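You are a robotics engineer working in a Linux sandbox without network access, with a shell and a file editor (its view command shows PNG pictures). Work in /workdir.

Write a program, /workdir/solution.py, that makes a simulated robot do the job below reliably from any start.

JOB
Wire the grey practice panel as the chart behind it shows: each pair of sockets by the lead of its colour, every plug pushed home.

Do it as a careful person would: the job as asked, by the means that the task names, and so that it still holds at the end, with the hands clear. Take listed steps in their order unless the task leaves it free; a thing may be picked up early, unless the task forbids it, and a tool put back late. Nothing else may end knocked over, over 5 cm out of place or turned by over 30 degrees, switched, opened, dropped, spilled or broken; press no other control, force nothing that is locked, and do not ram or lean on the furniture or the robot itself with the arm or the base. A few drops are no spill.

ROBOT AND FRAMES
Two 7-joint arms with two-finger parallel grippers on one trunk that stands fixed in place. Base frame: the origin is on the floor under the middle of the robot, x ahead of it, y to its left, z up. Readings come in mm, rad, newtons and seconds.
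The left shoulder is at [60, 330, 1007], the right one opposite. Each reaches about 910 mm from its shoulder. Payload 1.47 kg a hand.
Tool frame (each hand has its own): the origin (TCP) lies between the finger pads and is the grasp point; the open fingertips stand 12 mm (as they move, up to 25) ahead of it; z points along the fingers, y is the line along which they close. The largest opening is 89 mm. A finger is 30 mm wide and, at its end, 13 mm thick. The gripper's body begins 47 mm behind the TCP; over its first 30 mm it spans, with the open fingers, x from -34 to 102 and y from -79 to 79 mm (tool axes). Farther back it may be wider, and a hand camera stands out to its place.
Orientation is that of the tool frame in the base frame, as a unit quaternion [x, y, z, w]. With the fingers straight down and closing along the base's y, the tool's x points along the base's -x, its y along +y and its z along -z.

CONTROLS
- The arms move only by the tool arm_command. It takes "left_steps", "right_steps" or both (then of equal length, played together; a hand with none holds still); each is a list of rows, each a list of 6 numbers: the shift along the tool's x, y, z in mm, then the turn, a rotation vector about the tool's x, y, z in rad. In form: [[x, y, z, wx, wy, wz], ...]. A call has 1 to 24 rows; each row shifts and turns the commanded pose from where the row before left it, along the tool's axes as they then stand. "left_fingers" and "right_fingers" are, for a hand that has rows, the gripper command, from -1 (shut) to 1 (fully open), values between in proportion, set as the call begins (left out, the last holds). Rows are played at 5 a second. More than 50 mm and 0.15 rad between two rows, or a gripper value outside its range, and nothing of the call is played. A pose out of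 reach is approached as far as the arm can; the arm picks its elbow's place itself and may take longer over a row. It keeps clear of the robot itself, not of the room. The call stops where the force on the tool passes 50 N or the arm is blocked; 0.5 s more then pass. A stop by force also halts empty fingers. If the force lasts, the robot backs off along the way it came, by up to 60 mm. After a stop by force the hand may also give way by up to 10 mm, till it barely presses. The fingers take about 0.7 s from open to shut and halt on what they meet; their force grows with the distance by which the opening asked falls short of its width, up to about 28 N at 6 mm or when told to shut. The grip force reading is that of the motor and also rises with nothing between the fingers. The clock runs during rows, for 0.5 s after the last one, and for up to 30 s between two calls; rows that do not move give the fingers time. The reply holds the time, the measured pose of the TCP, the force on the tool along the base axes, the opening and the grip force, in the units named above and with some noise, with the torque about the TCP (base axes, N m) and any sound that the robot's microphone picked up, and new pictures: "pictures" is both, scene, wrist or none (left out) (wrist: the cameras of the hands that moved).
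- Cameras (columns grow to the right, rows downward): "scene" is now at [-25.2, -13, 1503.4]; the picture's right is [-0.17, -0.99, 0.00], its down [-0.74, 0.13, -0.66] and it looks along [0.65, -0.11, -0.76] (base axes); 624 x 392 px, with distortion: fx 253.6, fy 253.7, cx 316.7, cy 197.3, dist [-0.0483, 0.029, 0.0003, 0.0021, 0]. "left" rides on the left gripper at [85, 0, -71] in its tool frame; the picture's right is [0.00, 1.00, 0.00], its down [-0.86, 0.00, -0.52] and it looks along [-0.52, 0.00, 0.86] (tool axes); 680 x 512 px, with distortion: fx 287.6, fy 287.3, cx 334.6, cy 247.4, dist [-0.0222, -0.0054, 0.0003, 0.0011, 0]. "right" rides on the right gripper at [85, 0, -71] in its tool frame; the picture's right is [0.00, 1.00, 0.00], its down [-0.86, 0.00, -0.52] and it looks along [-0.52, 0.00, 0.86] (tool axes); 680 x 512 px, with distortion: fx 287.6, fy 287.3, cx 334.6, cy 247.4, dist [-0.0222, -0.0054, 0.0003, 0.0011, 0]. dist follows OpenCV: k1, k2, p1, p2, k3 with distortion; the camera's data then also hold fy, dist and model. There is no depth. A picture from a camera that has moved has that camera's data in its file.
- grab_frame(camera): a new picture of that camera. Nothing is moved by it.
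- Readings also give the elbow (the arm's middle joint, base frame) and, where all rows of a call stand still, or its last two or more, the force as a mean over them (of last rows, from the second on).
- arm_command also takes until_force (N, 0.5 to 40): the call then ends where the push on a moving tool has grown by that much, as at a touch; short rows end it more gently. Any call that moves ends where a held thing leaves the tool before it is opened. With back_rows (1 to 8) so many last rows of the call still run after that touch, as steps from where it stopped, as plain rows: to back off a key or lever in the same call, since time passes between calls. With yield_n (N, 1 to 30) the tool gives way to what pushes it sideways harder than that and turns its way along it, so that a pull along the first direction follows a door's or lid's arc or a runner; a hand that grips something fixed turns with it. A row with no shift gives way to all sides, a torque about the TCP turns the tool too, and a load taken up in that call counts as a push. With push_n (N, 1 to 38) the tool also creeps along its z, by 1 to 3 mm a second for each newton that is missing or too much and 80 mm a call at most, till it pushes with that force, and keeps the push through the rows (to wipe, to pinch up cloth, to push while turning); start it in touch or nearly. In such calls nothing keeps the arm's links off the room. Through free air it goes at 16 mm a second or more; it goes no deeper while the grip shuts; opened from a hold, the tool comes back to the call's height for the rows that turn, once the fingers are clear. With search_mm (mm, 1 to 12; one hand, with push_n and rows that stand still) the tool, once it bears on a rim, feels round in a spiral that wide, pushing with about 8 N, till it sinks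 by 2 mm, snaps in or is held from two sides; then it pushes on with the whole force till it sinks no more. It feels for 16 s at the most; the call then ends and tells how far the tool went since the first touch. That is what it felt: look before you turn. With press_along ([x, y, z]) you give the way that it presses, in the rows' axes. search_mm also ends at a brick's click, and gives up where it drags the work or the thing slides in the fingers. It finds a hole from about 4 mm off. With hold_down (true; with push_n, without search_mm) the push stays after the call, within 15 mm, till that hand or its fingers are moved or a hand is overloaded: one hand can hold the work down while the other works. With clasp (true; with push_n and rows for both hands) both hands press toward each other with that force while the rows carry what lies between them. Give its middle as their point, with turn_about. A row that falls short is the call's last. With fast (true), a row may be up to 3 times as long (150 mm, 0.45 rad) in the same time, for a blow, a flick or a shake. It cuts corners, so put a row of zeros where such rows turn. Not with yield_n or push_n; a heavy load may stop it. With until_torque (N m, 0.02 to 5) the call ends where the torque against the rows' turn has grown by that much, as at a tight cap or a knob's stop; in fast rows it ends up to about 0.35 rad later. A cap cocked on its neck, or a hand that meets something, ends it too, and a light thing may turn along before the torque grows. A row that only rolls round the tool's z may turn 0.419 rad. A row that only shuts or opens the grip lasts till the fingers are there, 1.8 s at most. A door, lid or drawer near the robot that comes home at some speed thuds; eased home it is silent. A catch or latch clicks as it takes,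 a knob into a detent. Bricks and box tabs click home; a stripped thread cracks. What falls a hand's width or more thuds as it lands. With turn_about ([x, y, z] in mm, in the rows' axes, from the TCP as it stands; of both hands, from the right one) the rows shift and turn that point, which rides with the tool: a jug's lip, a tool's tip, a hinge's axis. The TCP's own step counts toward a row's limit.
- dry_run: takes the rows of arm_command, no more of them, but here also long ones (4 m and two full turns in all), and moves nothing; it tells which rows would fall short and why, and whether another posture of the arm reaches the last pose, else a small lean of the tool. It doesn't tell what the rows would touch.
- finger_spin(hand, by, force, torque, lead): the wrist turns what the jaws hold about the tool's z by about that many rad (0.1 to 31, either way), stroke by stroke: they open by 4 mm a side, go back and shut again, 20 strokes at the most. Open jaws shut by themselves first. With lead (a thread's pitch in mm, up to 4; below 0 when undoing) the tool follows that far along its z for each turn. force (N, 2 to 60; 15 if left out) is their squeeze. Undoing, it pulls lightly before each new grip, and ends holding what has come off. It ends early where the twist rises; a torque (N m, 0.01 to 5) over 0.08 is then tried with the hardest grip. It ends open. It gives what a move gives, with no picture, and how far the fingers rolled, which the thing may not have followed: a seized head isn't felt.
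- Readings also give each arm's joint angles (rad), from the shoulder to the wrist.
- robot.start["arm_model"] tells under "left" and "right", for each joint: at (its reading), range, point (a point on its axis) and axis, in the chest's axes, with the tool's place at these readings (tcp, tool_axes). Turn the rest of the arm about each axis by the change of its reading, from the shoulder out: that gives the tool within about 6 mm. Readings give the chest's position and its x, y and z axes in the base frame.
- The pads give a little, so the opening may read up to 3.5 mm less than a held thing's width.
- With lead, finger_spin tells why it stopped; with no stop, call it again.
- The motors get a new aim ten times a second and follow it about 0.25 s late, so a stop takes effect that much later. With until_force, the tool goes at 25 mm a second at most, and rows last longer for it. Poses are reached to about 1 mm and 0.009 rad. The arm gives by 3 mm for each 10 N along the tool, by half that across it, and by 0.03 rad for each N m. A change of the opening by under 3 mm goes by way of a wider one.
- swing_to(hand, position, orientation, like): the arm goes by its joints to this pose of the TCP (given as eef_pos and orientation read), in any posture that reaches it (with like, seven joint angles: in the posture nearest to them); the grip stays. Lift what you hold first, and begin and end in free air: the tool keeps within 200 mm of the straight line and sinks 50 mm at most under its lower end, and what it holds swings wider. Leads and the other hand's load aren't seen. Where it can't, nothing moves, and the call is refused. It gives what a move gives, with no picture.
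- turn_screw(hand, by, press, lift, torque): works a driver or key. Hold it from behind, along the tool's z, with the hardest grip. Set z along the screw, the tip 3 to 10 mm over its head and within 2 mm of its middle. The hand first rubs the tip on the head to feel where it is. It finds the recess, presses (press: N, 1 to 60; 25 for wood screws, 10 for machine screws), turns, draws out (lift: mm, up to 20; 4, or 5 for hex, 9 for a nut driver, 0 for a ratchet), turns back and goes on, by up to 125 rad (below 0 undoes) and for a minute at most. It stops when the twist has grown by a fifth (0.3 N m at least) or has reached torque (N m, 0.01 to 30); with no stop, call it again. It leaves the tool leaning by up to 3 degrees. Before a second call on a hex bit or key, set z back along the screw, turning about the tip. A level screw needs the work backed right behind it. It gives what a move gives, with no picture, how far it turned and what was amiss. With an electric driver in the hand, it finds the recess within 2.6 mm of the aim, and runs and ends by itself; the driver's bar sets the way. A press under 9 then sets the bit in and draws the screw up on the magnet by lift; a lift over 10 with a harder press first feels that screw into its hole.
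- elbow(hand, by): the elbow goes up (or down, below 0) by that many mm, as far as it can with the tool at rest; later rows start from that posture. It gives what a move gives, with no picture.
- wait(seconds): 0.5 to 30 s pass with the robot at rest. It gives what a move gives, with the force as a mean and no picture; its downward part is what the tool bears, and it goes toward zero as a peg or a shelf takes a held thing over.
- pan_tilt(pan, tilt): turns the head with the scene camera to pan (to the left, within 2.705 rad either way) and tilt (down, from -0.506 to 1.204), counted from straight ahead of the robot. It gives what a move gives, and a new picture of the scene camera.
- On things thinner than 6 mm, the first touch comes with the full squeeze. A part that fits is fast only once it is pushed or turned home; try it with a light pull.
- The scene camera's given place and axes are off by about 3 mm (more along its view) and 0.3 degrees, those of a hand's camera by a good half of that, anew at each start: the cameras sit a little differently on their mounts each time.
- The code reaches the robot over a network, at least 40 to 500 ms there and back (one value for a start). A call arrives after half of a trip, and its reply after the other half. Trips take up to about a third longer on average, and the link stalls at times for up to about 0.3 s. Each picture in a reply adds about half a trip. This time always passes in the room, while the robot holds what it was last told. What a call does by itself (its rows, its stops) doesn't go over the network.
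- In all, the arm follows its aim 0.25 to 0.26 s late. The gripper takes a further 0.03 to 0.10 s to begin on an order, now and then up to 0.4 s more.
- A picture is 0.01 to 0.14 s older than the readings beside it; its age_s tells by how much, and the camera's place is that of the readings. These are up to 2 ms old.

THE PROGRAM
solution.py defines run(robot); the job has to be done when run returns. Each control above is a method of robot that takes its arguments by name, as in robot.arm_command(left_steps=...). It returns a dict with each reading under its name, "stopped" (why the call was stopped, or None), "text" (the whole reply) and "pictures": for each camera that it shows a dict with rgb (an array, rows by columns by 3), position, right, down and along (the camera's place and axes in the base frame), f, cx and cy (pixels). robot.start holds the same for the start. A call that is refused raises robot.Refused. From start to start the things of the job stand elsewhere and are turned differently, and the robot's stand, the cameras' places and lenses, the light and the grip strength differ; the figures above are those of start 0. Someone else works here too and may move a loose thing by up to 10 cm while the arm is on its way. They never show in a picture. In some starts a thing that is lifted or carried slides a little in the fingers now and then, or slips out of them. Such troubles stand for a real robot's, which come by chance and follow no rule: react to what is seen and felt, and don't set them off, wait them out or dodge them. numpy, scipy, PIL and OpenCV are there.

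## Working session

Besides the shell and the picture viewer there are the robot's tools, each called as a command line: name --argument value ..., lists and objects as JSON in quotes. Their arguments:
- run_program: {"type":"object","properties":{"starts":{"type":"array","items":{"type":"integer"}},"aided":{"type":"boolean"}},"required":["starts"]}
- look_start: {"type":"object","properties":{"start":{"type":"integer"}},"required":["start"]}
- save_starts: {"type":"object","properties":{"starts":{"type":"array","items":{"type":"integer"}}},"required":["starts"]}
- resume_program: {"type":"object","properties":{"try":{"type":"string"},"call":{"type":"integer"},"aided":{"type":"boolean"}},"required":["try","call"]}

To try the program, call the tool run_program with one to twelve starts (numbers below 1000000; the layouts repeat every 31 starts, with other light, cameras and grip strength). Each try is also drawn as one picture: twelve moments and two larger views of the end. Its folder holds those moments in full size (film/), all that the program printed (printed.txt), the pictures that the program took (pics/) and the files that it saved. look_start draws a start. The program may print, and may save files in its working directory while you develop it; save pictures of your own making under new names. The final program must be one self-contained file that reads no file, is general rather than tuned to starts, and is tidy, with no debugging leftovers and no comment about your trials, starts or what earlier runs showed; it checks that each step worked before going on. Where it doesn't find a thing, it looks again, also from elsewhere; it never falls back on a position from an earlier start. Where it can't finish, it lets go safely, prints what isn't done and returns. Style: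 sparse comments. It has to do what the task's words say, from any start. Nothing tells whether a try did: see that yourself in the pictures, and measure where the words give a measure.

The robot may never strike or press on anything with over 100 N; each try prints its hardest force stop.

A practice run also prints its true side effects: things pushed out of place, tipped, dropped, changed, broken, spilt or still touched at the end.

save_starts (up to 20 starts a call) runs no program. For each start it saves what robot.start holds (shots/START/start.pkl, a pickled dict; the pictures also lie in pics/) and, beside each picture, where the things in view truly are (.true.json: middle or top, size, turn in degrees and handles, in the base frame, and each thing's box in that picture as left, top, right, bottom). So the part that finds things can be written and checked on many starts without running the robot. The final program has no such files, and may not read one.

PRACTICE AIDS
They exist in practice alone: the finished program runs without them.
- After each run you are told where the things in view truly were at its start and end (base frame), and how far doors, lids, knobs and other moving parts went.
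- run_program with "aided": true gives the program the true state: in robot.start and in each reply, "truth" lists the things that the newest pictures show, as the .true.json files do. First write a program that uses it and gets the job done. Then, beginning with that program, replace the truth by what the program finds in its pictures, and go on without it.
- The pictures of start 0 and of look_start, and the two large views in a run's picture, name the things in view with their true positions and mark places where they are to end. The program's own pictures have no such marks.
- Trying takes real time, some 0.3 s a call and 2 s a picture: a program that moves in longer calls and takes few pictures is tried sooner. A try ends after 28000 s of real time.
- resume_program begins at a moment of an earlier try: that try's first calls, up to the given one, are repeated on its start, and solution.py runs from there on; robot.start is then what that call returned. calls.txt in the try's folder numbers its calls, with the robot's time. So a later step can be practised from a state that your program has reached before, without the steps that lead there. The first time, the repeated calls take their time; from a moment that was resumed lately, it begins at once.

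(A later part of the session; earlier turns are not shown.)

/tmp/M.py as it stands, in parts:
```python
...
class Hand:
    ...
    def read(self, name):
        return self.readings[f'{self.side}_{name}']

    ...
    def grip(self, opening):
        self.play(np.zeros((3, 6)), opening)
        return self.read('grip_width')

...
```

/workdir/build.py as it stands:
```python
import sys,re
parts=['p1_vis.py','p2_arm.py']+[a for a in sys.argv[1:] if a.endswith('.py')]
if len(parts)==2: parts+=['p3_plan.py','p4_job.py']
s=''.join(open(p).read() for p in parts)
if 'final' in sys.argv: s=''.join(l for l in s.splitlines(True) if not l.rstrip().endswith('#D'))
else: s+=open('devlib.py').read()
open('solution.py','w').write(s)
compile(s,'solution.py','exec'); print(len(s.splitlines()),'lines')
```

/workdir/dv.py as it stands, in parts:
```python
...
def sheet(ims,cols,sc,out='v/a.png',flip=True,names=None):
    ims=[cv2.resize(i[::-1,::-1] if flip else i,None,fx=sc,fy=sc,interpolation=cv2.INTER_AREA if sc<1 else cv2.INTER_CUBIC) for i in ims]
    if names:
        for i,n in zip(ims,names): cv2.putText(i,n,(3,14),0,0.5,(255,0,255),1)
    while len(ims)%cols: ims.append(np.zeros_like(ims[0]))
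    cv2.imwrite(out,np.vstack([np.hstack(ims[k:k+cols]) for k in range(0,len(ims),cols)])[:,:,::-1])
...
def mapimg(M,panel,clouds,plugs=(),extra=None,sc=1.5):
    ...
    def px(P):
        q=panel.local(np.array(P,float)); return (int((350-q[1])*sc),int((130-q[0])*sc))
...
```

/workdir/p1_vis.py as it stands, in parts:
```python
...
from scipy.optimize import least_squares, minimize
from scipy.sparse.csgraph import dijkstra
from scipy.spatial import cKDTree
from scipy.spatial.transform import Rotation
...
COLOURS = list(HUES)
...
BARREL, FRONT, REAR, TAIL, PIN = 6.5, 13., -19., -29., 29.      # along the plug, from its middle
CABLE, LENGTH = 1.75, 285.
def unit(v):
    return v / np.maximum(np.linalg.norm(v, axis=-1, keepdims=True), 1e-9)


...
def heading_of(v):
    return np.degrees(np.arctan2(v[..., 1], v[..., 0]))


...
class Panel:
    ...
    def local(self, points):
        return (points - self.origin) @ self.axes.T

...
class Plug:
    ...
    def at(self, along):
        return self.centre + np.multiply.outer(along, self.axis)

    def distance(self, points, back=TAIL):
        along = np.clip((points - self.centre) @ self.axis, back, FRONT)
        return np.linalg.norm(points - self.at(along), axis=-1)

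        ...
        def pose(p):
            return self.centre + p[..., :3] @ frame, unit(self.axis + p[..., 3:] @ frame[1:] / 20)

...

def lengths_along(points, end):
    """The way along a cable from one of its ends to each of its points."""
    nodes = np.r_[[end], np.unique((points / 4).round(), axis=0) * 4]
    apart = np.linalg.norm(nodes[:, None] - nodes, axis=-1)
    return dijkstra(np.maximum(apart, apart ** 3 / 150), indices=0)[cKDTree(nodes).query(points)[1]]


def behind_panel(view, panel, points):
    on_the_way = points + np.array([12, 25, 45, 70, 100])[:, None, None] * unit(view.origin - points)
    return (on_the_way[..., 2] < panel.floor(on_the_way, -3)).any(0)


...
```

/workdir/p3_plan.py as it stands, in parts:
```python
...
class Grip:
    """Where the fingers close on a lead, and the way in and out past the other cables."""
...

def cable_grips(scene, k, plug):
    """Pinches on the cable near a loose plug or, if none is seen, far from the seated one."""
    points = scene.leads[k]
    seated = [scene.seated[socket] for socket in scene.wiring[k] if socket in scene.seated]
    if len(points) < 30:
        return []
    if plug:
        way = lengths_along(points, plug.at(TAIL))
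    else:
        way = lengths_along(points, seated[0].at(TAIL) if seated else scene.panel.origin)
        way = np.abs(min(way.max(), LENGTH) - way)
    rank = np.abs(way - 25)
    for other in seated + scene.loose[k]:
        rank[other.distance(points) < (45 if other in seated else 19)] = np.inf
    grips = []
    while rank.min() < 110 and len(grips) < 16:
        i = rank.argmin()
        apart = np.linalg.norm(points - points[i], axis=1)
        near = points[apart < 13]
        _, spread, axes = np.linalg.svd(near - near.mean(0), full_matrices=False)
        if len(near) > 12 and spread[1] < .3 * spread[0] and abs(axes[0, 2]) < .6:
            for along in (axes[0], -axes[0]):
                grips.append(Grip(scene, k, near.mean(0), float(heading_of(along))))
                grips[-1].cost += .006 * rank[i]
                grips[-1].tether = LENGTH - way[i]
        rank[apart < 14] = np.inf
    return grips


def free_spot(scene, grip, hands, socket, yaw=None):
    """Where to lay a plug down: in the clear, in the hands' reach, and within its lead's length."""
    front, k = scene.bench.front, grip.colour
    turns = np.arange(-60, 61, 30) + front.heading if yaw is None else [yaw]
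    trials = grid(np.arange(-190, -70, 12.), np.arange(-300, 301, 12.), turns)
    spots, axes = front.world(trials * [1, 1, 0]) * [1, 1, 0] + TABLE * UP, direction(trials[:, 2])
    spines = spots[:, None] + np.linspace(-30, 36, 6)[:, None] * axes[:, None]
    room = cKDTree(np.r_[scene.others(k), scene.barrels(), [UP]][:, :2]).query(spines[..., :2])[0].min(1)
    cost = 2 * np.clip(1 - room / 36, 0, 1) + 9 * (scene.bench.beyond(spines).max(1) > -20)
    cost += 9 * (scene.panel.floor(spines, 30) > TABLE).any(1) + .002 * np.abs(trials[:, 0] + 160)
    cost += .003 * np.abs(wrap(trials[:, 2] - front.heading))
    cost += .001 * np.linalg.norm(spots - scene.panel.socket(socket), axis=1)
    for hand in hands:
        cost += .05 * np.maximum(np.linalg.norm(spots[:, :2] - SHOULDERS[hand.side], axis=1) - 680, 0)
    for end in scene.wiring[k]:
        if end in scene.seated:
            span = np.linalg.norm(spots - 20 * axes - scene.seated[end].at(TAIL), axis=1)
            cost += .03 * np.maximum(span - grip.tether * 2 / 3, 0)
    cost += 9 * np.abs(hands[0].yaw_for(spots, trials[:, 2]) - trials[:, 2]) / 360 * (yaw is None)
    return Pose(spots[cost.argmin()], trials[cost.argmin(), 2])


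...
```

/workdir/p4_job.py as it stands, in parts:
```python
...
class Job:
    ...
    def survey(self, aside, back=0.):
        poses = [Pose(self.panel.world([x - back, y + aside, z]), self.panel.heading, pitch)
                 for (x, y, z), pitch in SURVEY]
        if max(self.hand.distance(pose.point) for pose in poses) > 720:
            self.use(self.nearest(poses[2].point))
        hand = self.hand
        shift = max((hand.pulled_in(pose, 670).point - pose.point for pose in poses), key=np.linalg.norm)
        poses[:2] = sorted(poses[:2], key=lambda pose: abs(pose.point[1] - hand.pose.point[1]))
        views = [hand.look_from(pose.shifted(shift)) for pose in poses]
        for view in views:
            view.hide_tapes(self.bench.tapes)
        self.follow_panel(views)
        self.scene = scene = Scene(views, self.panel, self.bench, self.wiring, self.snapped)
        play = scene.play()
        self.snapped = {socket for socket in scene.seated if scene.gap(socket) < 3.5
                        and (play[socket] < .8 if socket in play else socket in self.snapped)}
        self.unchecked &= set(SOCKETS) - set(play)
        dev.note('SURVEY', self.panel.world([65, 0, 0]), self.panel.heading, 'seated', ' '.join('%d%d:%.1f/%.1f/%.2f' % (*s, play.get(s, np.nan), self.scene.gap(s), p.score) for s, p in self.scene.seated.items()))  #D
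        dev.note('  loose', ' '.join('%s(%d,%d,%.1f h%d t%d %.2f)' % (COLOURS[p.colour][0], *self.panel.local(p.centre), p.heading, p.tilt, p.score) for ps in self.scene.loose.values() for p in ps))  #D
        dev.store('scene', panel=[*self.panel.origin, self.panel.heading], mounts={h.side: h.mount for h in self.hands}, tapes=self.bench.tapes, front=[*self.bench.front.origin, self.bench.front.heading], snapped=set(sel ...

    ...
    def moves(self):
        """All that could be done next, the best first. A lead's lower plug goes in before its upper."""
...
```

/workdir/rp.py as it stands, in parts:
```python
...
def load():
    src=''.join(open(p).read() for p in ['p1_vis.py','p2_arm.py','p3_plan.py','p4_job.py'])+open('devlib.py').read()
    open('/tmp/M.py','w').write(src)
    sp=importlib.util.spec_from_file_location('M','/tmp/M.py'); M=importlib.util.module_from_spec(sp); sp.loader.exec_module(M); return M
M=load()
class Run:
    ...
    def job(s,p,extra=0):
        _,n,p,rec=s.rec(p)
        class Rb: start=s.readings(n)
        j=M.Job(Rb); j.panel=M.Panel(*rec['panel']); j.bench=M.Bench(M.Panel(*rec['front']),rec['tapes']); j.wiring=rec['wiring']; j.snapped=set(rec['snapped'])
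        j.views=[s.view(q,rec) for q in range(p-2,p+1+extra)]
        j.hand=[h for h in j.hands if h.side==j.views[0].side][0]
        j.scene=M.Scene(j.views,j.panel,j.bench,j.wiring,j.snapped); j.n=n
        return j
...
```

```bash
cd /workdir && cat > ed.py <<'EOF'
def sub(f,a,b):
    s=open(f).read(); assert s.count(a)==1,(f,a,s.count(a)); open(f,'w').write(s.replace(a,b))
def between(f,a,b,new):
    s=open(f).read(); assert s.count(a)==1,(f,a,s.count(a)); i=s.index(a); j=s.index(b,i); open(f,'w').write(s[:i]+new+s[j:])
EOF
python3 - <<'EOF'
from ed import *
sub('p1_vis.py',"from scipy.sparse.csgraph import dijkstra\n","")
between('p1_vis.py',"def lengths_along","def behind_panel",'''def follow_cable(points, plug):
    """Places along the cable that leaves a plug, each with the way to it."""
    here, onward, way, places = plug.at(TAIL), -plug.axis, 0., []
    while way < LENGTH:
        ahead = (points - here) @ onward
        aside = np.linalg.norm((points - here - np.outer(ahead, onward)) * [1, 1, .7], axis=1)
        cost = np.where((ahead > 6) & (ahead < 50) & (aside < 4 + .5 * ahead), ahead + 3 * aside, np.inf)
        if not np.isfinite(cost).any():
            break
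        step = points[np.linalg.norm(points - points[cost.argmin()], axis=1) < 4].mean(0) - here
        here, onward, way = here + step, unit(unit(step) + .3 * onward), way + np.linalg.norm(step)
        places.append((way, here))
    return places


''')
between('p3_plan.py',"def cable_grips","def free_spot",'''def cable_grips(scene, k, plug):
    """Pinches on the cable near a loose plug or, if none is seen, far from the seated one."""
    points, grips = scene.leads[k], []
    seated = [scene.seated[socket] for socket in scene.wiring[k] if socket in scene.seated]
    if plug:
        places = follow_cable(points, plug)
    else:
        places = [(LENGTH - way, place) for end in seated for way, place in follow_cable(points, end)]
    for way, place in places[::2]:
        near = points[np.linalg.norm(points - place, axis=1) < 13]
        if way > 150 or len(near) < 12 or any(other.distance(place) < 19 for other in seated + scene.loose[k]):
            continue
        _, spread, axes = np.linalg.svd(near - near.mean(0), full_matrices=False)
        if spread[1] < .3 * spread[0] and abs(axes[0, 2]) < .6:
            for along in (axes[0], -axes[0]):
                grips.append(Grip(scene, k, near.mean(0), float(heading_of(along))))
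                grips[-1].cost += .005 * abs(way - 25)
                grips[-1].tether = LENGTH - way
    return grips


''')
sub('p4_job.py',"play[socket] < .8","play[socket] < .7")
EOF
cat > t12.py <<'EOF'
from rp import *
ims=[]
for name,ps in (('011_start11',(13,38,54,74)),('011_start16',(38,50))):
    r=Run(name)
    for p in ps:
        j=r.job(p)
        def ex(im,px):
            for g in j.scene.plugs:
                pl=[g.at(-29.)]+[q for w,q in M.follow_cable(j.scene.leads[g.colour],g)]
                if g in j.scene.seated.values() and g.colour!=1: continue
                for a,b in zip(pl,pl[1:]): cv2.line(im,px(a),px(b),(255,255,255),1)
        ims.append(mapimg(M,j.panel,[j.scene.leads[k] for k in range(5)],j.scene.plugs,ex,sc=1.0)[60:400,30:630])
        print(p)
        for m in j.moves()[:3]: print('   %.2f'%m.cost,M.COLOURS[m.grip.colour],m.hand.side,m.direct,bool(m.grip.plug),j.panel.local(m.grip.target).round(0),round(m.grip.pose.yaw),round(m.grip.tether))
sheet(ims,2,1,flip=False)
EOF
python3 t12.py
```

```text
13
   1.84 red left True True [-108.   61.    7.] -20 285
   1.96 red right True True [-108.   61.    7.] -20 285
   1.99 red left True True [-121.   29.    7.] -20 285
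38
   1.14 orange right False False [-100.  -38.    2.] -32 225
   1.19 orange right False False [-108.  -33.    2.] -27 213
   1.19 orange left False False [-100.  -38.    2.] -32 225
54
   0.67 orange left True True [-87. -12.   6.] -23 285
   0.99 orange right False False [-135.   12.    5.] -30 253
   1.04 orange left False False [-135.   12.    5.] -30 253
74
   1.08 blue left False False [-188.  -20.    3.] -78 264
   1.13 blue left False False [-188.  -20.    3.] 102 264
   1.13 blue right False False [-188.  -20.    3.] -78 264
38
   1.17 orange left False False [-107.  -33.    2.] -28 218
   1.22 orange right False False [-107.  -33.    2.] -28 218
   1.23 orange left False False [-120.  -28.    2.] -19 202
50
   0.21 orange left True True [-96.   6.   6.] -19 285
   0.81 orange left False True [-96.   6.   6.] -19 285
   0.86 orange right False True [-96.   6.   6.] -19 285
```

View /workdir/v/a.png

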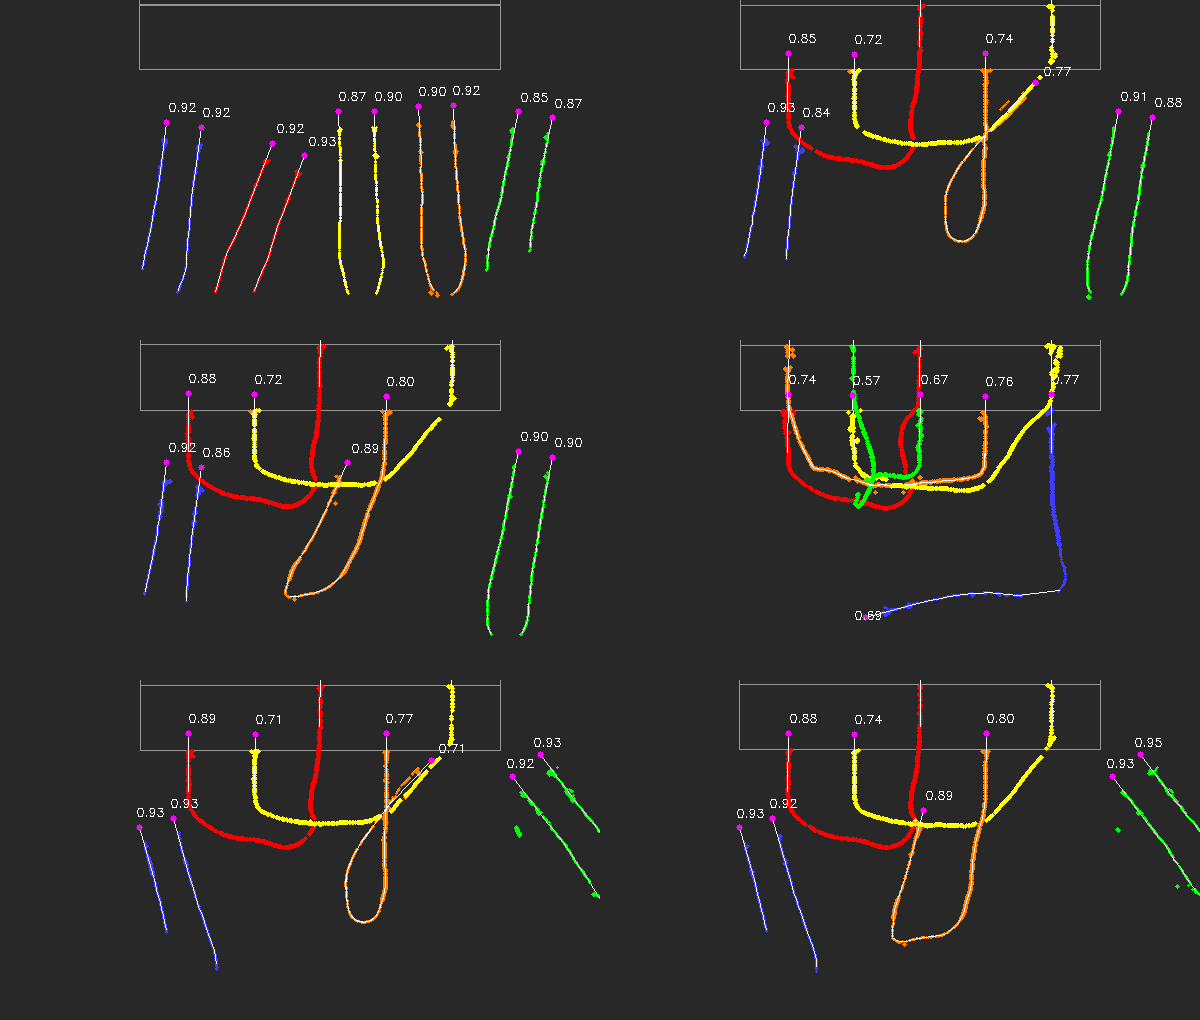

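```bash
cd /workdir && python3 build.py && cat > sm.py <<'EOF'
import sys,glob,re,os,pickle,numpy as np
for d in sorted(glob.glob(f'runs/{sys.argv[1]}_*'),key=lambda d:int(d.split('start')[1])):
    if not os.path.exists(d+'/notes.txt'): print(d,'no notes'); continue
    L=open(d+'/notes.txt').read().split('\n'); o=[]
    for l in L:
        m=re.match(r'\[(\d+) t(\d+) p(\d+)\] (.*)',l)
        if not m: continue
        b=m[4]
        if b.startswith('MOVE'):
            w=b.split(); o.append(f" {w[1][0]}{'LU'[int(w[2][1])]}{'' if w[5]=='direct' else '~'+w[6][0]}"+(f'@{m[3]}' if w[5]!='direct' else '')); p=m[3]; n=0
        elif b.startswith('FAILED'): o.append(f'!({p})')
        elif b.startswith('PUSH AGAIN'): o.append(f' PA{b[12]}{b[15]}@{m[3]}')
        elif b.startswith('  push'):
            if float(b.split()[1])>8: o.append('^')
        elif b.startswith('Traceback'): o.append(' CRASH')
        elif b.startswith('  likeness') and float(b.split()[1])<.8: o.append(f' LK{b.split()[1]}@{m[3]}')
        t=m[2]
    print(d[9:],f't{t}',''.join(o),'|',open(d+'/printed.txt').read().strip()[-60:].replace('All ten plugs are home.','OK'))
EOF
python3 sm.py 011
```

```text
1400 lines
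start11 t712  rL rU yL yU oL oU~c@38!(38) oU~c@42!(42) oU~c@46!(46) oU~c@50 oU gL gU bL bU~c@74 bU | OK
start16 t454  rL rU yL yU oL oU~c@38!(38) oU~c@42!(42) oU~c@46 oU CRASH | ould not be broadcast together with shapes (104,104) (0,104)
```

run_program --starts '[0,1,2,3,4,5,6,7,8,9,10,12]' --aided true

```text
start 0: the program ran to its end; ended at 615 s after 311 calls; force stops 0; side effects: none; picture: runs/012_start0/film.png
truly, at the start (base frame, mm): blue lead middle [466.0, 16.0, 744.0]; blue plug middle [545.0, 76.0, 746.0], turned -64.0 degrees; blue plug middle [562.0, 45.0, 747.0], turned -62.0 degrees; red lead middle [470.0, -9.0, 744.0]; red plug middle [567.0, -32.0, 746.0], turned -112.0 degrees; red plug middle [555.0, -63.0, 746.0], turned -112.0 degrees; yellow lead middle [459.0, -153.0, 743.0]; yellow plug middle [551.0, -116.0, 746.0], turned -78.0 degrees; yellow plug middle [559.0, -150.0, 746.0], turned -78.0 degrees; orange lead middle [462.0, -224.0, 743.0]; orange plug middle [556.0, -189.0, 746.0], turned -80.0 degrees; orange plug middle [562.0, -224.0, 746.0], turned -80.0 degrees; green lead middle [455.0, -329.0, 743.0]; green plug middle [552.0, -305.0, 746.0], turned -87.0 degrees; green plug middle [554.0, -340.0, 746.0], turned -87.0 degrees; brass spacer middle [428.0, 215.0, 749.0], turned -90.0 degrees
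truly, at the end (base frame, mm): blue lead middle [598.0, -257.0, 802.0]; blue plug middle [692.0, -218.0, 836.0], turned -90.0 degrees; blue plug middle [627.0, -284.0, 770.0], turned -90.0 degrees; red lead middle [585.0, -103.0, 779.0]; red plug middle [626.0, -20.0, 770.0], turned -90.0 degrees; red plug middle [691.0, -152.0, 836.0], turned -90.0 degrees; yellow lead middle [598.0, -196.0, 780.0]; yellow plug middle [626.0, -86.0, 770.0], turned -90.0 degrees; yellow plug middle [692.0, -284.0, 836.0], turned -90.0 degrees; orange lead middle [591.0, -107.0, 785.0]; orange plug middle [691.0, -20.0, 836.0], turned -90.0 degrees; orange plug middle [627.0, -218.0, 770.0], turned -90.0 degrees; green lead middle [589.0, -98.0, 808.0]; green plug middle [691.0, -86.0, 836.0], turned -90.0 degrees; green plug middle [627.0, -152.0, 770.0], turned -90.0 degrees; brass spacer middle [428.0, 270.0, 749.0], turned -90.0 degrees
All ten plugs are home.

start 1: the program ran to its end; ended at 795 s after 321 calls; force stops 0; side effects: none; picture: runs/012_start1/film.png
truly, at the start (base frame, mm): blue lead middle [388.0, 194.0, 743.0]; blue plug middle [482.0, 159.0, 746.0], turned -121.0 degrees; blue plug middle [464.0, 129.0, 746.0], turned -121.0 degrees; red lead middle [389.0, 66.0, 743.0]; red plug middle [489.0, 74.0, 746.0], turned -96.0 degrees; red plug middle [486.0, 39.0, 746.0], turned -96.0 degrees; yellow lead middle [365.0, -4.0, 743.0]; yellow plug middle [465.0, -8.0, 746.0], turned -102.0 degrees; yellow plug middle [458.0, -42.0, 746.0], turned -102.0 degrees; orange lead middle [412.0, -122.0, 743.0]; orange plug middle [508.0, -95.0, 746.0], turned -85.0 degrees; orange plug middle [511.0, -130.0, 746.0], turned -85.0 degrees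; green lead middle [490.0, -284.0, 743.0]; green plug middle [582.0, -247.0, 746.0], turned -78.0 degrees; green plug middle [590.0, -281.0, 746.0], turned -78.0 degrees; track bed middle [428.0, -455.0, 779.0], turned -90.0 degrees
truly, at the end (base frame, mm): blue lead middle [498.0, -76.0, 794.0]; blue plug middle [616.0, -77.0, 836.0], turned -94.0 degrees; blue plug middle [546.0, -139.0, 770.0], turned -94.0 degrees; red lead middle [516.0, 43.0, 781.0]; red plug middle [565.0, 124.0, 770.0], turned -94.0 degrees; red plug middle [620.0, -12.0, 836.0], turned -94.0 degrees; yellow lead middle [515.0, -48.0, 790.0]; yellow plug middle [560.0, 58.0, 770.0], turned -94.0 degrees; yellow plug middle [611.0, -143.0, 836.0], turned -94.0 degrees; orange lead middle [525.0, 44.0, 787.0]; orange plug middle [630.0, 120.0, 836.0], turned -94.0 degrees; orange plug middle [551.0, -73.0, 770.0], turned -94.0 degrees; green lead middle [526.0, 61.0, 788.0]; green plug middle [625.0, 54.0, 836.0], turned -94.0 degrees; green plug middle [556.0, -7.0, 770.0], turned -94.0 degrees; brass spacer middle [378.0, 370.0, 749.0], turned -90.0 degrees
All ten plugs are home.

start 2: the program ran to its end; ended at 1125 s after 622 calls; force stops 0; side effects: none; picture: runs/012_start2/film.png
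truly, at the start (base frame, mm): blue lead middle [381.0, 198.0, 744.0]; blue plug middle [480.0, 214.0, 746.0], turned -91.0 degrees; blue plug middle [480.0, 178.0, 746.0], turned -88.0 degrees; red lead middle [459.0, 222.0, 743.0]; red plug middle [561.0, 231.0, 746.0], turned -92.0 degrees; red plug middle [555.0, 196.0, 746.0], turned -94.0 degrees; yellow lead middle [398.0, 49.0, 743.0]; yellow plug middle [498.0, 54.0, 746.0], turned -97.0 degrees; yellow plug middle [493.0, 19.0, 746.0], turned -97.0 degrees; orange lead middle [394.0, -84.0, 743.0]; orange plug middle [483.0, -38.0, 746.0], turned -73.0 degrees; orange plug middle [493.0, -72.0, 746.0], turned -73.0 degrees; green lead middle [404.0, -179.0, 743.0]; green plug middle [495.0, -137.0, 746.0], turned -76.0 degrees; green plug middle [503.0, -171.0, 746.0], turned -76.0 degrees; practice panel middle [637.0, -11.0, 807.0], turned -89.0 degrees
truly, at the end (base frame, mm): blue lead middle [466.0, -87.0, 763.0]; blue plug middle [563.0, -145.0, 770.0], turned -89.0 degrees; blue plug middle [522.0, 7.0, 755.0], turned 133.0 degrees; red lead middle [524.0, 26.0, 788.0]; red plug middle [556.0, 119.0, 770.0], turned -88.0 degrees; red plug middle [625.0, -11.0, 836.0], turned -87.0 degrees; yellow lead middle [527.0, -57.0, 784.0]; yellow plug middle [558.0, 53.0, 770.0], turned -88.0 degrees; yellow plug middle [627.0, -143.0, 836.0], turned -89.0 degrees; orange lead middle [531.0, 32.0, 778.0]; orange plug middle [621.0, 120.0, 836.0], turned -89.0 degrees; orange plug middle [561.0, -79.0, 770.0], turned -89.0 degrees; green lead middle [517.0, 36.0, 811.0]; green plug middle [623.0, 54.0, 836.0], turned -88.0 degrees; green plug middle [560.0, -13.0, 770.0], turned -89.0 degrees; track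 bed middle [428.0, -405.0, 779.0], turned -90.0 degrees
Stopped: too many tries. Not done: blue in upper socket 4.

start 3: the program ran to its end; ended at 1501 s after 635 calls; force stops 0; side effects: none; picture: runs/012_start3/film.png
truly, at the start (base frame, mm): blue lead middle [439.0, 113.0, 743.0]; blue plug middle [533.0, 79.0, 746.0], turned -120.0 degrees; blue plug middle [516.0, 49.0, 746.0], turned -120.0 degrees; red lead middle [388.0, -38.0, 743.0]; red plug middle [489.0, -32.0, 746.0], turned -97.0 degrees; red plug middle [484.0, -67.0, 746.0], turned -97.0 degrees; yellow lead middle [374.0, -153.0, 744.0]; yellow plug middle [470.0, -110.0, 746.0], turned -77.0 degrees; yellow plug middle [468.0, -145.0, 746.0], turned -70.0 degrees; orange lead middle [379.0, -201.0, 744.0]; orange plug middle [473.0, -190.0, 746.0], turned -94.0 degrees; orange plug middle [482.0, -215.0, 746.0], turned -90.0 degrees; green lead middle [349.0, -308.0, 743.0]; green plug middle [440.0, -266.0, 746.0], turned -75.0 degrees; green plug middle [449.0, -300.0, 746.0], turned -75.0 degrees; practice panel middle [657.0, -163.0, 807.0], turned -91.0 degrees
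truly, at the end (base frame, mm): blue lead middle [544.0, -258.0, 806.0]; blue plug middle [643.0, -228.0, 836.0], turned -91.0 degrees; blue plug middle [578.0, -294.0, 770.0], turned -91.0 degrees; red lead middle [547.0, -117.0, 780.0]; red plug middle [580.0, -30.0, 770.0], turned -91.0 degrees; red plug middle [644.0, -162.0, 836.0], turned -91.0 degrees; yellow lead middle [545.0, -192.0, 803.0]; yellow plug middle [580.0, -96.0, 770.0], turned -90.0 degrees; yellow plug middle [643.0, -294.0, 836.0], turned -91.0 degrees; orange lead middle [549.0, -115.0, 780.0]; orange plug middle [578.0, -228.0, 770.0], turned -91.0 degrees; orange plug middle [645.0, -30.0, 836.0], turned -90.0 degrees; green lead middle [553.0, -117.0, 788.0]; green plug middle [645.0, -96.0, 836.0], turned -91.0 degrees; green plug middle [579.0, -162.0, 770.0], turned -90.0 degrees; camera foot middle [418.0, 385.0, 773.0], turned -90.0 degrees
All ten plugs are home.

start 4: the program ran to its end; ended at 980 s after 402 calls; force stops 0; side effects: none; picture: runs/012_start4/film.png
truly, at the start (base frame, mm): blue lead middle [532.0, 273.0, 743.0]; blue plug middle [630.0, 291.0, 746.0], turned -89.0 degrees; blue plug middle [630.0, 256.0, 746.0], turned -89.0 degrees; red lead middle [431.0, 94.0, 743.0]; red plug middle [523.0, 133.0, 746.0], turned -72.0 degrees; red plug middle [529.0, 110.0, 746.0], turned -73.0 degrees; yellow lead middle [431.0, 34.0, 743.0]; yellow plug middle [527.0, 34.0, 746.0], turned -105.0 degrees; yellow plug middle [530.0, 4.0, 746.0], turned -99.0 degrees; orange lead middle [440.0, -68.0, 744.0]; orange plug middle [535.0, -34.0, 746.0], turned -81.0 degrees; orange plug middle [538.0, -68.0, 746.0], turned -80.0 degrees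; green lead middle [452.0, -115.0, 744.0]; green plug middle [545.0, -120.0, 746.0], turned -107.0 degrees; green plug middle [549.0, -158.0, 746.0], turned -108.0 degrees; brass spacer middle [428.0, 365.0, 749.0], turned -90.0 degrees
truly, at the end (base frame, mm): blue lead middle [573.0, -78.0, 798.0]; blue plug middle [676.0, -52.0, 836.0], turned -85.0 degrees; blue plug middle [616.0, -123.0, 770.0], turned -85.0 degrees; red lead middle [589.0, 59.0, 789.0]; red plug middle [670.0, 14.0, 836.0], turned -83.0 degrees; red plug middle [594.0, 140.0, 770.0], turned -85.0 degrees; yellow lead middle [572.0, -38.0, 792.0]; yellow plug middle [600.0, 74.0, 770.0], turned -85.0 degrees; yellow plug middle [681.0, -118.0, 836.0], turned -85.0 degrees; orange lead middle [571.0, 51.0, 784.0]; orange plug middle [659.0, 145.0, 836.0], turned -86.0 degrees; orange plug middle [611.0, -57.0, 770.0], turned -86.0 degrees; green lead middle [562.0, 32.0, 791.0]; green plug middle [606.0, 8.0, 770.0], turned 95.0 degrees; green plug middle [665.0, 80.0, 836.0], turned 95.0 degrees; brass spacer middle [428.0, 420.0, 749.0], turned -90.0 degrees
All ten plugs are home.

start 5: the program ran to its end; ended at 1351 s after 631 calls; force stops 0; side effects: patch panel was pushed out of place; yellow patch lead is still touched; picture: runs/012_start5/film.png
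truly, at the start (base frame, mm): blue lead middle [378.0, 169.0, 743.0]; blue plug middle [477.0, 182.0, 746.0], turned -92.0 degrees; blue plug middle [476.0, 147.0, 746.0], turned -92.0 degrees; red lead middle [394.0, 85.0, 743.0]; red plug middle [494.0, 76.0, 746.0], turned -105.0 degrees; red plug middle [485.0, 42.0, 746.0], turned -105.0 degrees; yellow lead middle [402.0, -20.0, 743.0]; yellow plug middle [501.0, -10.0, 746.0], turned -94.0 degrees; yellow plug middle [498.0, -45.0, 746.0], turned -94.0 degrees; orange lead middle [373.0, -96.0, 743.0]; orange plug middle [472.0, -81.0, 746.0], turned -92.0 degrees; orange plug middle [471.0, -116.0, 746.0], turned -92.0 degrees; green lead middle [477.0, -239.0, 743.0]; green plug middle [577.0, -237.0, 746.0], turned -99.0 degrees; green plug middle [571.0, -272.0, 746.0], turned -99.0 degrees; brass spacer middle [378.0, 315.0, 749.0], turned -90.0 degrees
truly, at the end (base frame, mm): blue lead middle [306.0, 219.0, 834.0]; blue plug middle [395.0, 169.0, 849.0], turned -113.0 degrees; blue plug middle [296.0, 142.0, 799.0], turned -116.0 degrees; red lead middle [338.0, 320.0, 819.0]; red plug middle [409.0, 381.0, 799.0], turned -114.0 degrees; red plug middle [423.0, 228.0, 849.0], turned -117.0 degrees; yellow lead middle [331.0, 374.0, 929.0]; yellow plug middle [328.0, 402.0, 910.0], turned -86.0 degrees; yellow plug middle [379.0, 322.0, 803.0], turned -119.0 degrees; orange lead middle [344.0, 316.0, 822.0]; orange plug middle [479.0, 348.0, 849.0], turned -109.0 degrees; orange plug middle [324.0, 202.0, 799.0], turned -115.0 degrees; green lead middle [332.0, 277.0, 841.0]; green plug middle [451.0, 288.0, 849.0], turned -114.0 degrees; green plug middle [352.0, 262.0, 799.0], turned -115.0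 degrees; brass spacer middle [378.0, 370.0, 749.0], turned -90.0 degrees
Stopped: too many tries. Not done: red in lower socket 1, red in upper socket 3, orange in lower socket 4, orange in upper socket 1, yellow in lower socket 2, yellow in upper socket 5, green in lower socket 3, green in upper socket 2, blue in lower socket 5, blue in upper socket 4.

start 6: the program ran to its end; ended at 1328 s after 691 calls; force stops 0; side effects: none; picture: runs/012_start6/film.png
truly, at the start (base frame, mm): blue lead middle [389.0, 241.0, 743.0]; blue plug middle [478.0, 287.0, 746.0], turned -72.0 degrees; blue plug middle [488.0, 254.0, 746.0], turned -72.0 degrees; red lead middle [411.0, 168.0, 743.0]; red plug middle [507.0, 198.0, 746.0], turned -83.0 degrees; red plug middle [511.0, 163.0, 746.0], turned -83.0 degrees; yellow lead middle [396.0, 36.0, 744.0]; yellow plug middle [479.0, 91.0, 746.0], turned -66.0 degrees; yellow plug middle [493.0, 59.0, 746.0], turned -68.0 degrees; orange lead middle [399.0, 0.0, 744.0]; orange plug middle [500.0, 3.0, 746.0], turned -98.0 degrees; orange plug middle [494.0, -31.0, 746.0], turned -97.0 degrees; green lead middle [405.0, -148.0, 743.0]; green plug middle [490.0, -96.0, 746.0], turned -69.0 degrees; green plug middle [503.0, -128.0, 746.0], turned -69.0 degrees; brass spacer middle [378.0, 415.0, 749.0], turned -90.0 degrees
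truly, at the end (base frame, mm): blue lead middle [518.0, 5.0, 775.0]; blue plug middle [619.0, 8.0, 836.0], turned -87.0 degrees; blue plug middle [558.0, -61.0, 770.0], turned -87.0 degrees; red lead middle [516.0, 117.0, 778.0]; red plug middle [545.0, 203.0, 770.0], turned -87.0 degrees; red plug middle [616.0, 74.0, 836.0], turned -87.0 degrees; yellow lead middle [485.0, 144.0, 794.0]; yellow plug middle [548.0, 137.0, 770.0], turned 99.0 degrees; yellow plug middle [514.0, 72.0, 750.0], turned -56.0 degrees; orange lead middle [533.0, 106.0, 781.0]; orange plug middle [610.0, 206.0, 836.0], turned -87.0 degrees; orange plug middle [554.0, 5.0, 770.0], turned -88.0 degrees; green lead middle [516.0, 129.0, 802.0]; green plug middle [613.0, 140.0, 836.0], turned -87.0 degrees; green plug middle [551.0, 71.0, 770.0], turned -86.0 degrees; brass spacer middle [378.0, 415.0, 749.0], turned -90.0 degrees
Stopped: too many tries. Not done: yellow in upper socket 5, green in upper socket 2.

start 7: the program ran to its end; ended at 788 s after 341 calls; force stops 0; side effects: none; picture: runs/012_start7/film.png
truly, at the start (base frame, mm): blue lead middle [384.0, 76.0, 743.0]; blue plug middle [480.0, 104.0, 746.0], turned -84.0 degrees; blue plug middle [483.0, 69.0, 746.0], turned -84.0 degrees; red lead middle [402.0, 16.0, 743.0]; red plug middle [500.0, 34.0, 746.0], turned -90.0 degrees; red plug middle [501.0, -1.0, 746.0], turned -90.0 degrees; yellow lead middle [382.0, -104.0, 743.0]; yellow plug middle [475.0, -66.0, 746.0], turned -78.0 degrees; yellow plug middle [482.0, -100.0, 746.0], turned -78.0 degrees; orange lead middle [391.0, -175.0, 743.0]; orange plug middle [486.0, -147.0, 746.0], turned -84.0 degrees; orange plug middle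 [490.0, -182.0, 746.0], turned -84.0 degrees; green lead middle [482.0, -257.0, 743.0]; green plug middle [577.0, -288.0, 746.0], turned -119.0 degrees; green plug middle [560.0, -319.0, 746.0], turned -119.0 degrees; track bed middle [428.0, -505.0, 779.0], turned -90.0 degrees
truly, at the end (base frame, mm): blue lead middle [514.0, -121.0, 785.0]; blue plug middle [628.0, -108.0, 836.0], turned -87.0 degrees; blue plug middle [566.0, -177.0, 770.0], turned -88.0 degrees; red lead middle [517.0, 0.0, 779.0]; red plug middle [555.0, 87.0, 770.0], turned -87.0 degrees; red plug middle [625.0, -42.0, 836.0], turned -88.0 degrees; yellow lead middle [525.0, -90.0, 790.0]; yellow plug middle [557.0, 21.0, 770.0], turned -87.0 degrees; yellow plug middle [630.0, -174.0, 836.0], turned -88.0 degrees; orange lead middle [525.0, 3.0, 787.0]; orange plug middle [619.0, 90.0, 836.0], turned -87.0 degrees; orange plug middle [563.0, -110.0, 770.0], turned -88.0 degrees; green lead middle [524.0, 21.0, 786.0]; green plug middle [622.0, 24.0, 836.0], turned -88.0 degrees; green plug middle [560.0, -45.0, 770.0], turned -88.0 degrees; brass spacer middle [378.0, 320.0, 749.0], turned -90.0 degrees
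All ten plugs are home.

start 8: the program ran to its end; ended at 889 s after 374 calls; force stops 1, the hardest at 52 N; side effects: none; picture: runs/012_start8/film.png
truly, at the start (base frame, mm): blue lead middle [450.0, 111.0, 743.0]; blue plug middle [532.0, 168.0, 746.0], turned -65.0 degrees; blue plug middle [547.0, 137.0, 746.0], turned -65.0 degrees; red lead middle [455.0, 58.0, 743.0]; red plug middle [550.0, 90.0, 746.0], turned -83.0 degrees; red plug middle [555.0, 55.0, 746.0], turned -83.0 degrees; yellow lead middle [477.0, 9.0, 743.0]; yellow plug middle [577.0, 11.0, 746.0], turned -99.0 degrees; yellow plug middle [571.0, -23.0, 746.0], turned -99.0 degrees; orange lead middle [457.0, -120.0, 743.0]; orange plug middle [547.0, -78.0, 746.0], turned -75.0 degrees; orange plug middle [556.0, -112.0, 746.0], turned -75.0 degrees; green lead middle [479.0, -241.0, 743.0]; green plug middle [575.0, -215.0, 746.0], turned -85.0 degrees; green plug middle [578.0, -250.0, 746.0], turned -85.0 degrees; brass spacer middle [428.0, 315.0, 749.0], turned -90.0 degrees
truly, at the end (base frame, mm): blue lead middle [584.0, -112.0, 797.0]; blue plug middle [686.0, -78.0, 836.0], turned -91.0 degrees; blue plug middle [621.0, -143.0, 770.0], turned -91.0 degrees; red lead middle [586.0, 25.0, 782.0]; red plug middle [623.0, 120.0, 770.0], turned -90.0 degrees; red plug middle [687.0, -12.0, 836.0], turned -91.0 degrees; yellow lead middle [584.0, -55.0, 787.0]; yellow plug middle [623.0, 54.0, 770.0], turned -90.0 degrees; yellow plug middle [686.0, -144.0, 836.0], turned -91.0 degrees; orange lead middle [590.0, 35.0, 783.0]; orange plug middle [688.0, 120.0, 836.0], turned -91.0 degrees; orange plug middle [621.0, -77.0, 770.0], turned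 -91.0 degrees; green lead middle [617.0, 47.0, 787.0]; green plug middle [688.0, 54.0, 836.0], turned 89.0 degrees; green plug middle [622.0, -11.0, 770.0], turned -91.0 degrees; brass spacer middle [428.0, 370.0, 749.0], turned -90.0 degrees
All ten plugs are home.

start 9: the program ran to its end; ended at 1070 s after 439 calls; force stops 0; side effects: none; picture: runs/012_start9/film.png
truly, at the start (base frame, mm): blue lead middle [429.0, 177.0, 743.0]; blue plug middle [526.0, 156.0, 746.0], turned -112.0 degrees; blue plug middle [513.0, 124.0, 746.0], turned -112.0 degrees; red lead middle [413.0, -2.0, 743.0]; red plug middle [510.0, 27.0, 746.0], turned -83.0 degrees; red plug middle [514.0, -8.0, 746.0], turned -83.0 degrees; yellow lead middle [384.0, -91.0, 743.0]; yellow plug middle [479.0, -58.0, 746.0], turned -81.0 degrees; yellow plug middle [484.0, -93.0, 746.0], turned -81.0 degrees; orange lead middle [373.0, -205.0, 743.0]; orange plug middle [451.0, -142.0, 746.0], turned -62.0 degrees; orange plug middle [468.0, -173.0, 747.0], turned -62.0 degrees; green lead middle [421.0, -234.0, 744.0]; green plug middle [517.0, -260.0, 746.0], turned -117.0 degrees; green plug middle [502.0, -291.0, 746.0], turned -116.0 degrees; brass spacer middle [378.0, 265.0, 749.0], turned -90.0 degrees
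truly, at the end (base frame, mm): blue lead middle [543.0, -213.0, 802.0]; blue plug middle [631.0, -164.0, 836.0], turned -88.0 degrees; blue plug middle [567.0, -232.0, 770.0], turned -88.0 degrees; red lead middle [522.0, -54.0, 779.0]; red plug middle [560.0, 32.0, 770.0], turned -88.0 degrees; red plug middle [629.0, -98.0, 836.0], turned -88.0 degrees; yellow lead middle [549.0, -130.0, 795.0]; yellow plug middle [632.0, -230.0, 836.0], turned 91.0 degrees; yellow plug middle [562.0, -34.0, 770.0], turned -88.0 degrees; orange lead middle [531.0, -56.0, 782.0]; orange plug middle [625.0, 34.0, 836.0], turned -88.0 degrees; orange plug middle [566.0, -166.0, 770.0], turned -89.0 degrees; green lead middle [541.0, -40.0, 787.0]; green plug middle [627.0, -32.0, 836.0], turned 91.0 degrees; green plug middle [564.0, -100.0, 770.0], turned -88.0 degrees; brass spacer middle [378.0, 320.0, 749.0], turned -90.0 degrees
All ten plugs are home.

start 10: the program ran to its end; ended at 1328 s after 647 calls; force stops 0; side effects: none; picture: runs/012_start10/film.png
truly, at the start (base frame, mm): blue lead middle [599.0, 239.0, 743.0]; blue plug middle [699.0, 246.0, 746.0], turned -96.0 degrees; blue plug middle [695.0, 212.0, 746.0], turned -96.0 degrees; red lead middle [424.0, 48.0, 743.0]; red plug middle [518.0, 82.0, 746.0], turned -80.0 degrees; red plug middle [524.0, 48.0, 746.0], turned -80.0 degrees; yellow lead middle [464.0, -22.0, 743.0]; yellow plug middle [562.0, -2.0, 746.0], turned -89.0 degrees; yellow plug middle [563.0, -37.0, 746.0], turned -89.0 degrees; orange lead middle [416.0, -68.0, 743.0]; orange plug middle [515.0, -75.0, 746.0], turned -105.0 degrees; orange plug middle [507.0, -109.0, 746.0], turned -105.0 degrees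; green lead middle [395.0, -197.0, 743.0]; green plug middle [487.0, -158.0, 746.0], turned -77.0 degrees; green plug middle [494.0, -192.0, 746.0], turned -77.0 degrees; brass spacer middle [428.0, 315.0, 749.0], turned -90.0 degrees
truly, at the end (base frame, mm): blue lead middle [596.0, -126.0, 817.0]; blue plug middle [601.0, -143.0, 770.0], turned 90.0 degrees; blue plug middle [666.0, -76.0, 836.0], turned 90.0 degrees; red lead middle [565.0, 33.0, 777.0]; red plug middle [600.0, 121.0, 770.0], turned -90.0 degrees; red plug middle [665.0, -10.0, 836.0], turned -90.0 degrees; yellow lead middle [584.0, -55.0, 803.0]; yellow plug middle [666.0, -142.0, 836.0], turned -90.0 degrees; yellow plug middle [600.0, 55.0, 770.0], turned -89.0 degrees; orange lead middle [572.0, 36.0, 786.0]; orange plug middle [665.0, 121.0, 836.0], turned -89.0 degrees; orange plug middle [600.0, -76.0, 770.0], turned -90.0 degrees; green lead middle [582.0, 42.0, 800.0]; green plug middle [665.0, 56.0, 836.0], turned -90.0 degrees; green plug middle [600.0, -11.0, 770.0], turned -90.0 degrees; brass spacer middle [428.0, 370.0, 749.0], turned -90.0 degrees
All ten plugs are home.

start 12: the program ran to its end; ended at 655 s after 312 calls; force stops 0; side effects: none; picture: runs/012_start12/film.png
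truly, at the start (base frame, mm): blue lead middle [440.0, 26.0, 743.0]; blue plug middle [536.0, 53.0, 746.0], turned -84.0 degrees; blue plug middle [539.0, 18.0, 746.0], turned -84.0 degrees; red lead middle [420.0, -75.0, 743.0]; red plug middle [508.0, -27.0, 746.0], turned -71.0 degrees; red plug middle [519.0, -60.0, 746.0], turned -71.0 degrees; yellow lead middle [475.0, -132.0, 743.0]; yellow plug middle [575.0, -120.0, 746.0], turned -93.0 degrees; yellow plug middle [573.0, -155.0, 746.0], turned -93.0 degrees; orange lead middle [545.0, -282.0, 743.0]; orange plug middle [632.0, -292.0, 746.0], turned -87.0 degrees; orange plug middle [634.0, -327.0, 746.0], turned -87.0 degrees; green lead middle [455.0, -335.0, 743.0]; green plug middle [550.0, -302.0, 746.0], turned -81.0 degrees; green plug middle [555.0, -337.0, 746.0], turned -81.0 degrees; brass spacer middle [428.0, 215.0, 749.0], turned -90.0 degrees
truly, at the end (base frame, mm): blue lead middle [585.0, -147.0, 778.0]; blue plug middle [621.0, -214.0, 770.0], turned -89.0 degrees; blue plug middle [686.0, -147.0, 836.0], turned -89.0 degrees; red lead middle [577.0, -35.0, 778.0]; red plug middle [617.0, 50.0, 770.0], turned -89.0 degrees; red plug middle [684.0, -81.0, 836.0], turned -89.0 degrees; yellow lead middle [587.0, -127.0, 784.0]; yellow plug middle [618.0, -16.0, 770.0], turned -89.0 degrees; yellow plug middle [687.0, -213.0, 836.0], turned -89.0 degrees; orange lead middle [605.0, -43.0, 803.0]; orange plug middle [682.0, 51.0, 836.0], turned -89.0 degrees; orange plug middle [620.0, -148.0, 770.0], turned -90.0 degrees; green lead middle [591.0, -16.0, 784.0]; green plug middle [683.0, -15.0, 836.0], turned -89.0 degrees; green plug middle [619.0, -82.0, 770.0], turned -89.0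 degrees; camera foot middle [468.0, 385.0, 773.0], turned -90.0 degrees
All ten plugs are home.
```

```bash
cd /workdir && python3 sm.py 012; ls -l --time-style=full-iso runs/012_*/solution.py runs/012_*/notes.txt | awk '{print $7,$9}' | cut -c1-8,19-
```

```text
start0 t615  yL^ yU rL rU~c@28 rU oL^ oU bL bU gL gU | OK
start1 t795  rL rU yL yU oL^ oU~c@38 oU~c@42 oU gL gU bL bU~c@66!(66) bU | OK
start2 t1125  oL oU yL yU^^ PA14@33 gL gU PA11@46 rL bL^ rU bU!(64) PA04@68 bU~c@71 bU!(78) bU~c@88!(88) bU!(98) PA04@111 bU~c@114!(114) PA04@118 bU!(124) bU!(140) bU~c@150!(150) bU!(160) bU~c@173!(173) | Stopped: too many tries. Not done: blue in upper socket 4.
start3 t1500  rL rU!(18) rU oL!(27) oL^ oU!(36) oU!(40) oU~c@44 oU^ PA10@53 gL^ gU bL bU~c@71!(71) bU^^^^ yL!(80) yL!(87) yL~c@94!(94) yL~c@101 yL~c@108 yL!(112) yL!(119) yL~c@126 yL~c@133!(133) yL~c@140 yL^^^^ yU~c@149 yU | OK
start4 t980  rL!(13) rL rU~p@22!(22) rU~c@26 rU oL oU~c@40 oU~c@44 oU~c@48 oU yL^ yU gL gU bL bU~c@82!(82) bU | OK
start5 t1351  rL^ rU oL oU~c@28!(28) oU~c@32 oU^ bL^ bU~c@46 bU yL!(55) gL^ gU^ yL!(72) yL~c@79 yL!(83) yL!(90) yL~c@97 yL~c@104 yL^ PA01@113 yU~c@116 yU~c@120 LK0.30@128 LK0.41@131 LK0.31@134 LK0.31@137 LK0.29@140 LK0.40@143 oL~c@143!(143) LK0.29@147 LK0.28@150 LK0.31@153 LK0.28@156 LK0.39@159 LK0.33@162 LK0.31@165 LK0.27@168 LK0.41@171 oL~c@171!(171) LK0.30@175 LK0.32@178 LK0.29@181 | er socket 2, blue in lower socket 5, blue in upper socket 4.
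start6 t1328  rL rU oL oU~c@28 oU PA10@37 bL bU gL gU!(55) gU~c@59 yL gU yU~c@76!(76) yU!(83) yU~c@87!(87) yU~c@94!(94) PA13@98 yU~c@104!(104) yU~c@111!(111) yU~c@118!(118) yU~c@125 yU!(130) yU~c@137!(137) yU~c@144!(144) yU!(151) yU~c@161!(161) PA02@168 yU~c@171!(171) yU!(175) yU!(179) | Not done: yellow in upper socket 5, green in upper socket 2.
start7 t788  rL rU PA00@23 yL^ yU^ oL oU~c@41 oU~c@45 oU gL gU bL bU | OK
start8 t889  rL rU oL oU!(28) oU~c@32 oU bL bU yL!(51) yL yU gL PA02@70 gU~p@73 gU!(77) gU | OK
start9 t1069  rL rU oL oU~c@28 oU bL bU~c@42 bU gL gU!(56) gU~c@60!(60) PA03@64 gU!(67) gU!(71) gU~c@78 gU yL^ yU~c@92 yU^ PA14@101 | OK
start10 t1328  rL rU oL oU~c@28!(28) oU~c@32!(32) oU~c@36!(36) oU~c@40 oU~c@44 oU!(48) oU PA10@57 gL gU bL~p@70 bL bU^ yL~c@87 yL^ PA01@96 PA01@99 yU!(102) yU~c@106!(106) yU~c@110 yU~c@114 yU~c@118 yU!(122) yU!(126) yU^ PA14@135 | OK
start12 t654  rL rU yL yU gL gU bL bU~c@48!(48) bU^ oL^^^^ oU | OK
09:16:13 runs/012_start0/notes.txt
08:59:13 runs/012_start0/solution.py
09:17:51 runs/012_start1/notes.txt
08:59:36 runs/012_start1/solution.py
09:30:54 runs/012_start10/notes.txt
09:00:06 runs/012_start10/solution.py
09:17:04 runs/012_start12/notes.txt
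08:59:13 runs/012_start12/solution.py
09:26:08 runs/012_start2/notes.txt
09:00:03 runs/012_start2/solution.py
09:34:26 runs/012_start3/notes.txt
08:59:35 runs/012_start3/solution.py
09:22:05 runs/012_start4/notes.txt
09:00:05 runs/012_start4/solution.py
09:43:49 runs/012_start5/notes.txt
08:59:14 runs/012_start5/solution.py
09:31:59 runs/012_start6/notes.txt
08:59:38 runs/012_start6/solution.py
09:18:33 runs/012_start7/notes.txt
09:00:07 runs/012_start7/solution.py
09:20:21 runs/012_start8/notes.txt
08:59:14 runs/012_start8/solution.py
09:25:02 runs/012_start9/notes.txt
08:59:36 runs/012_start9/solution.py
```

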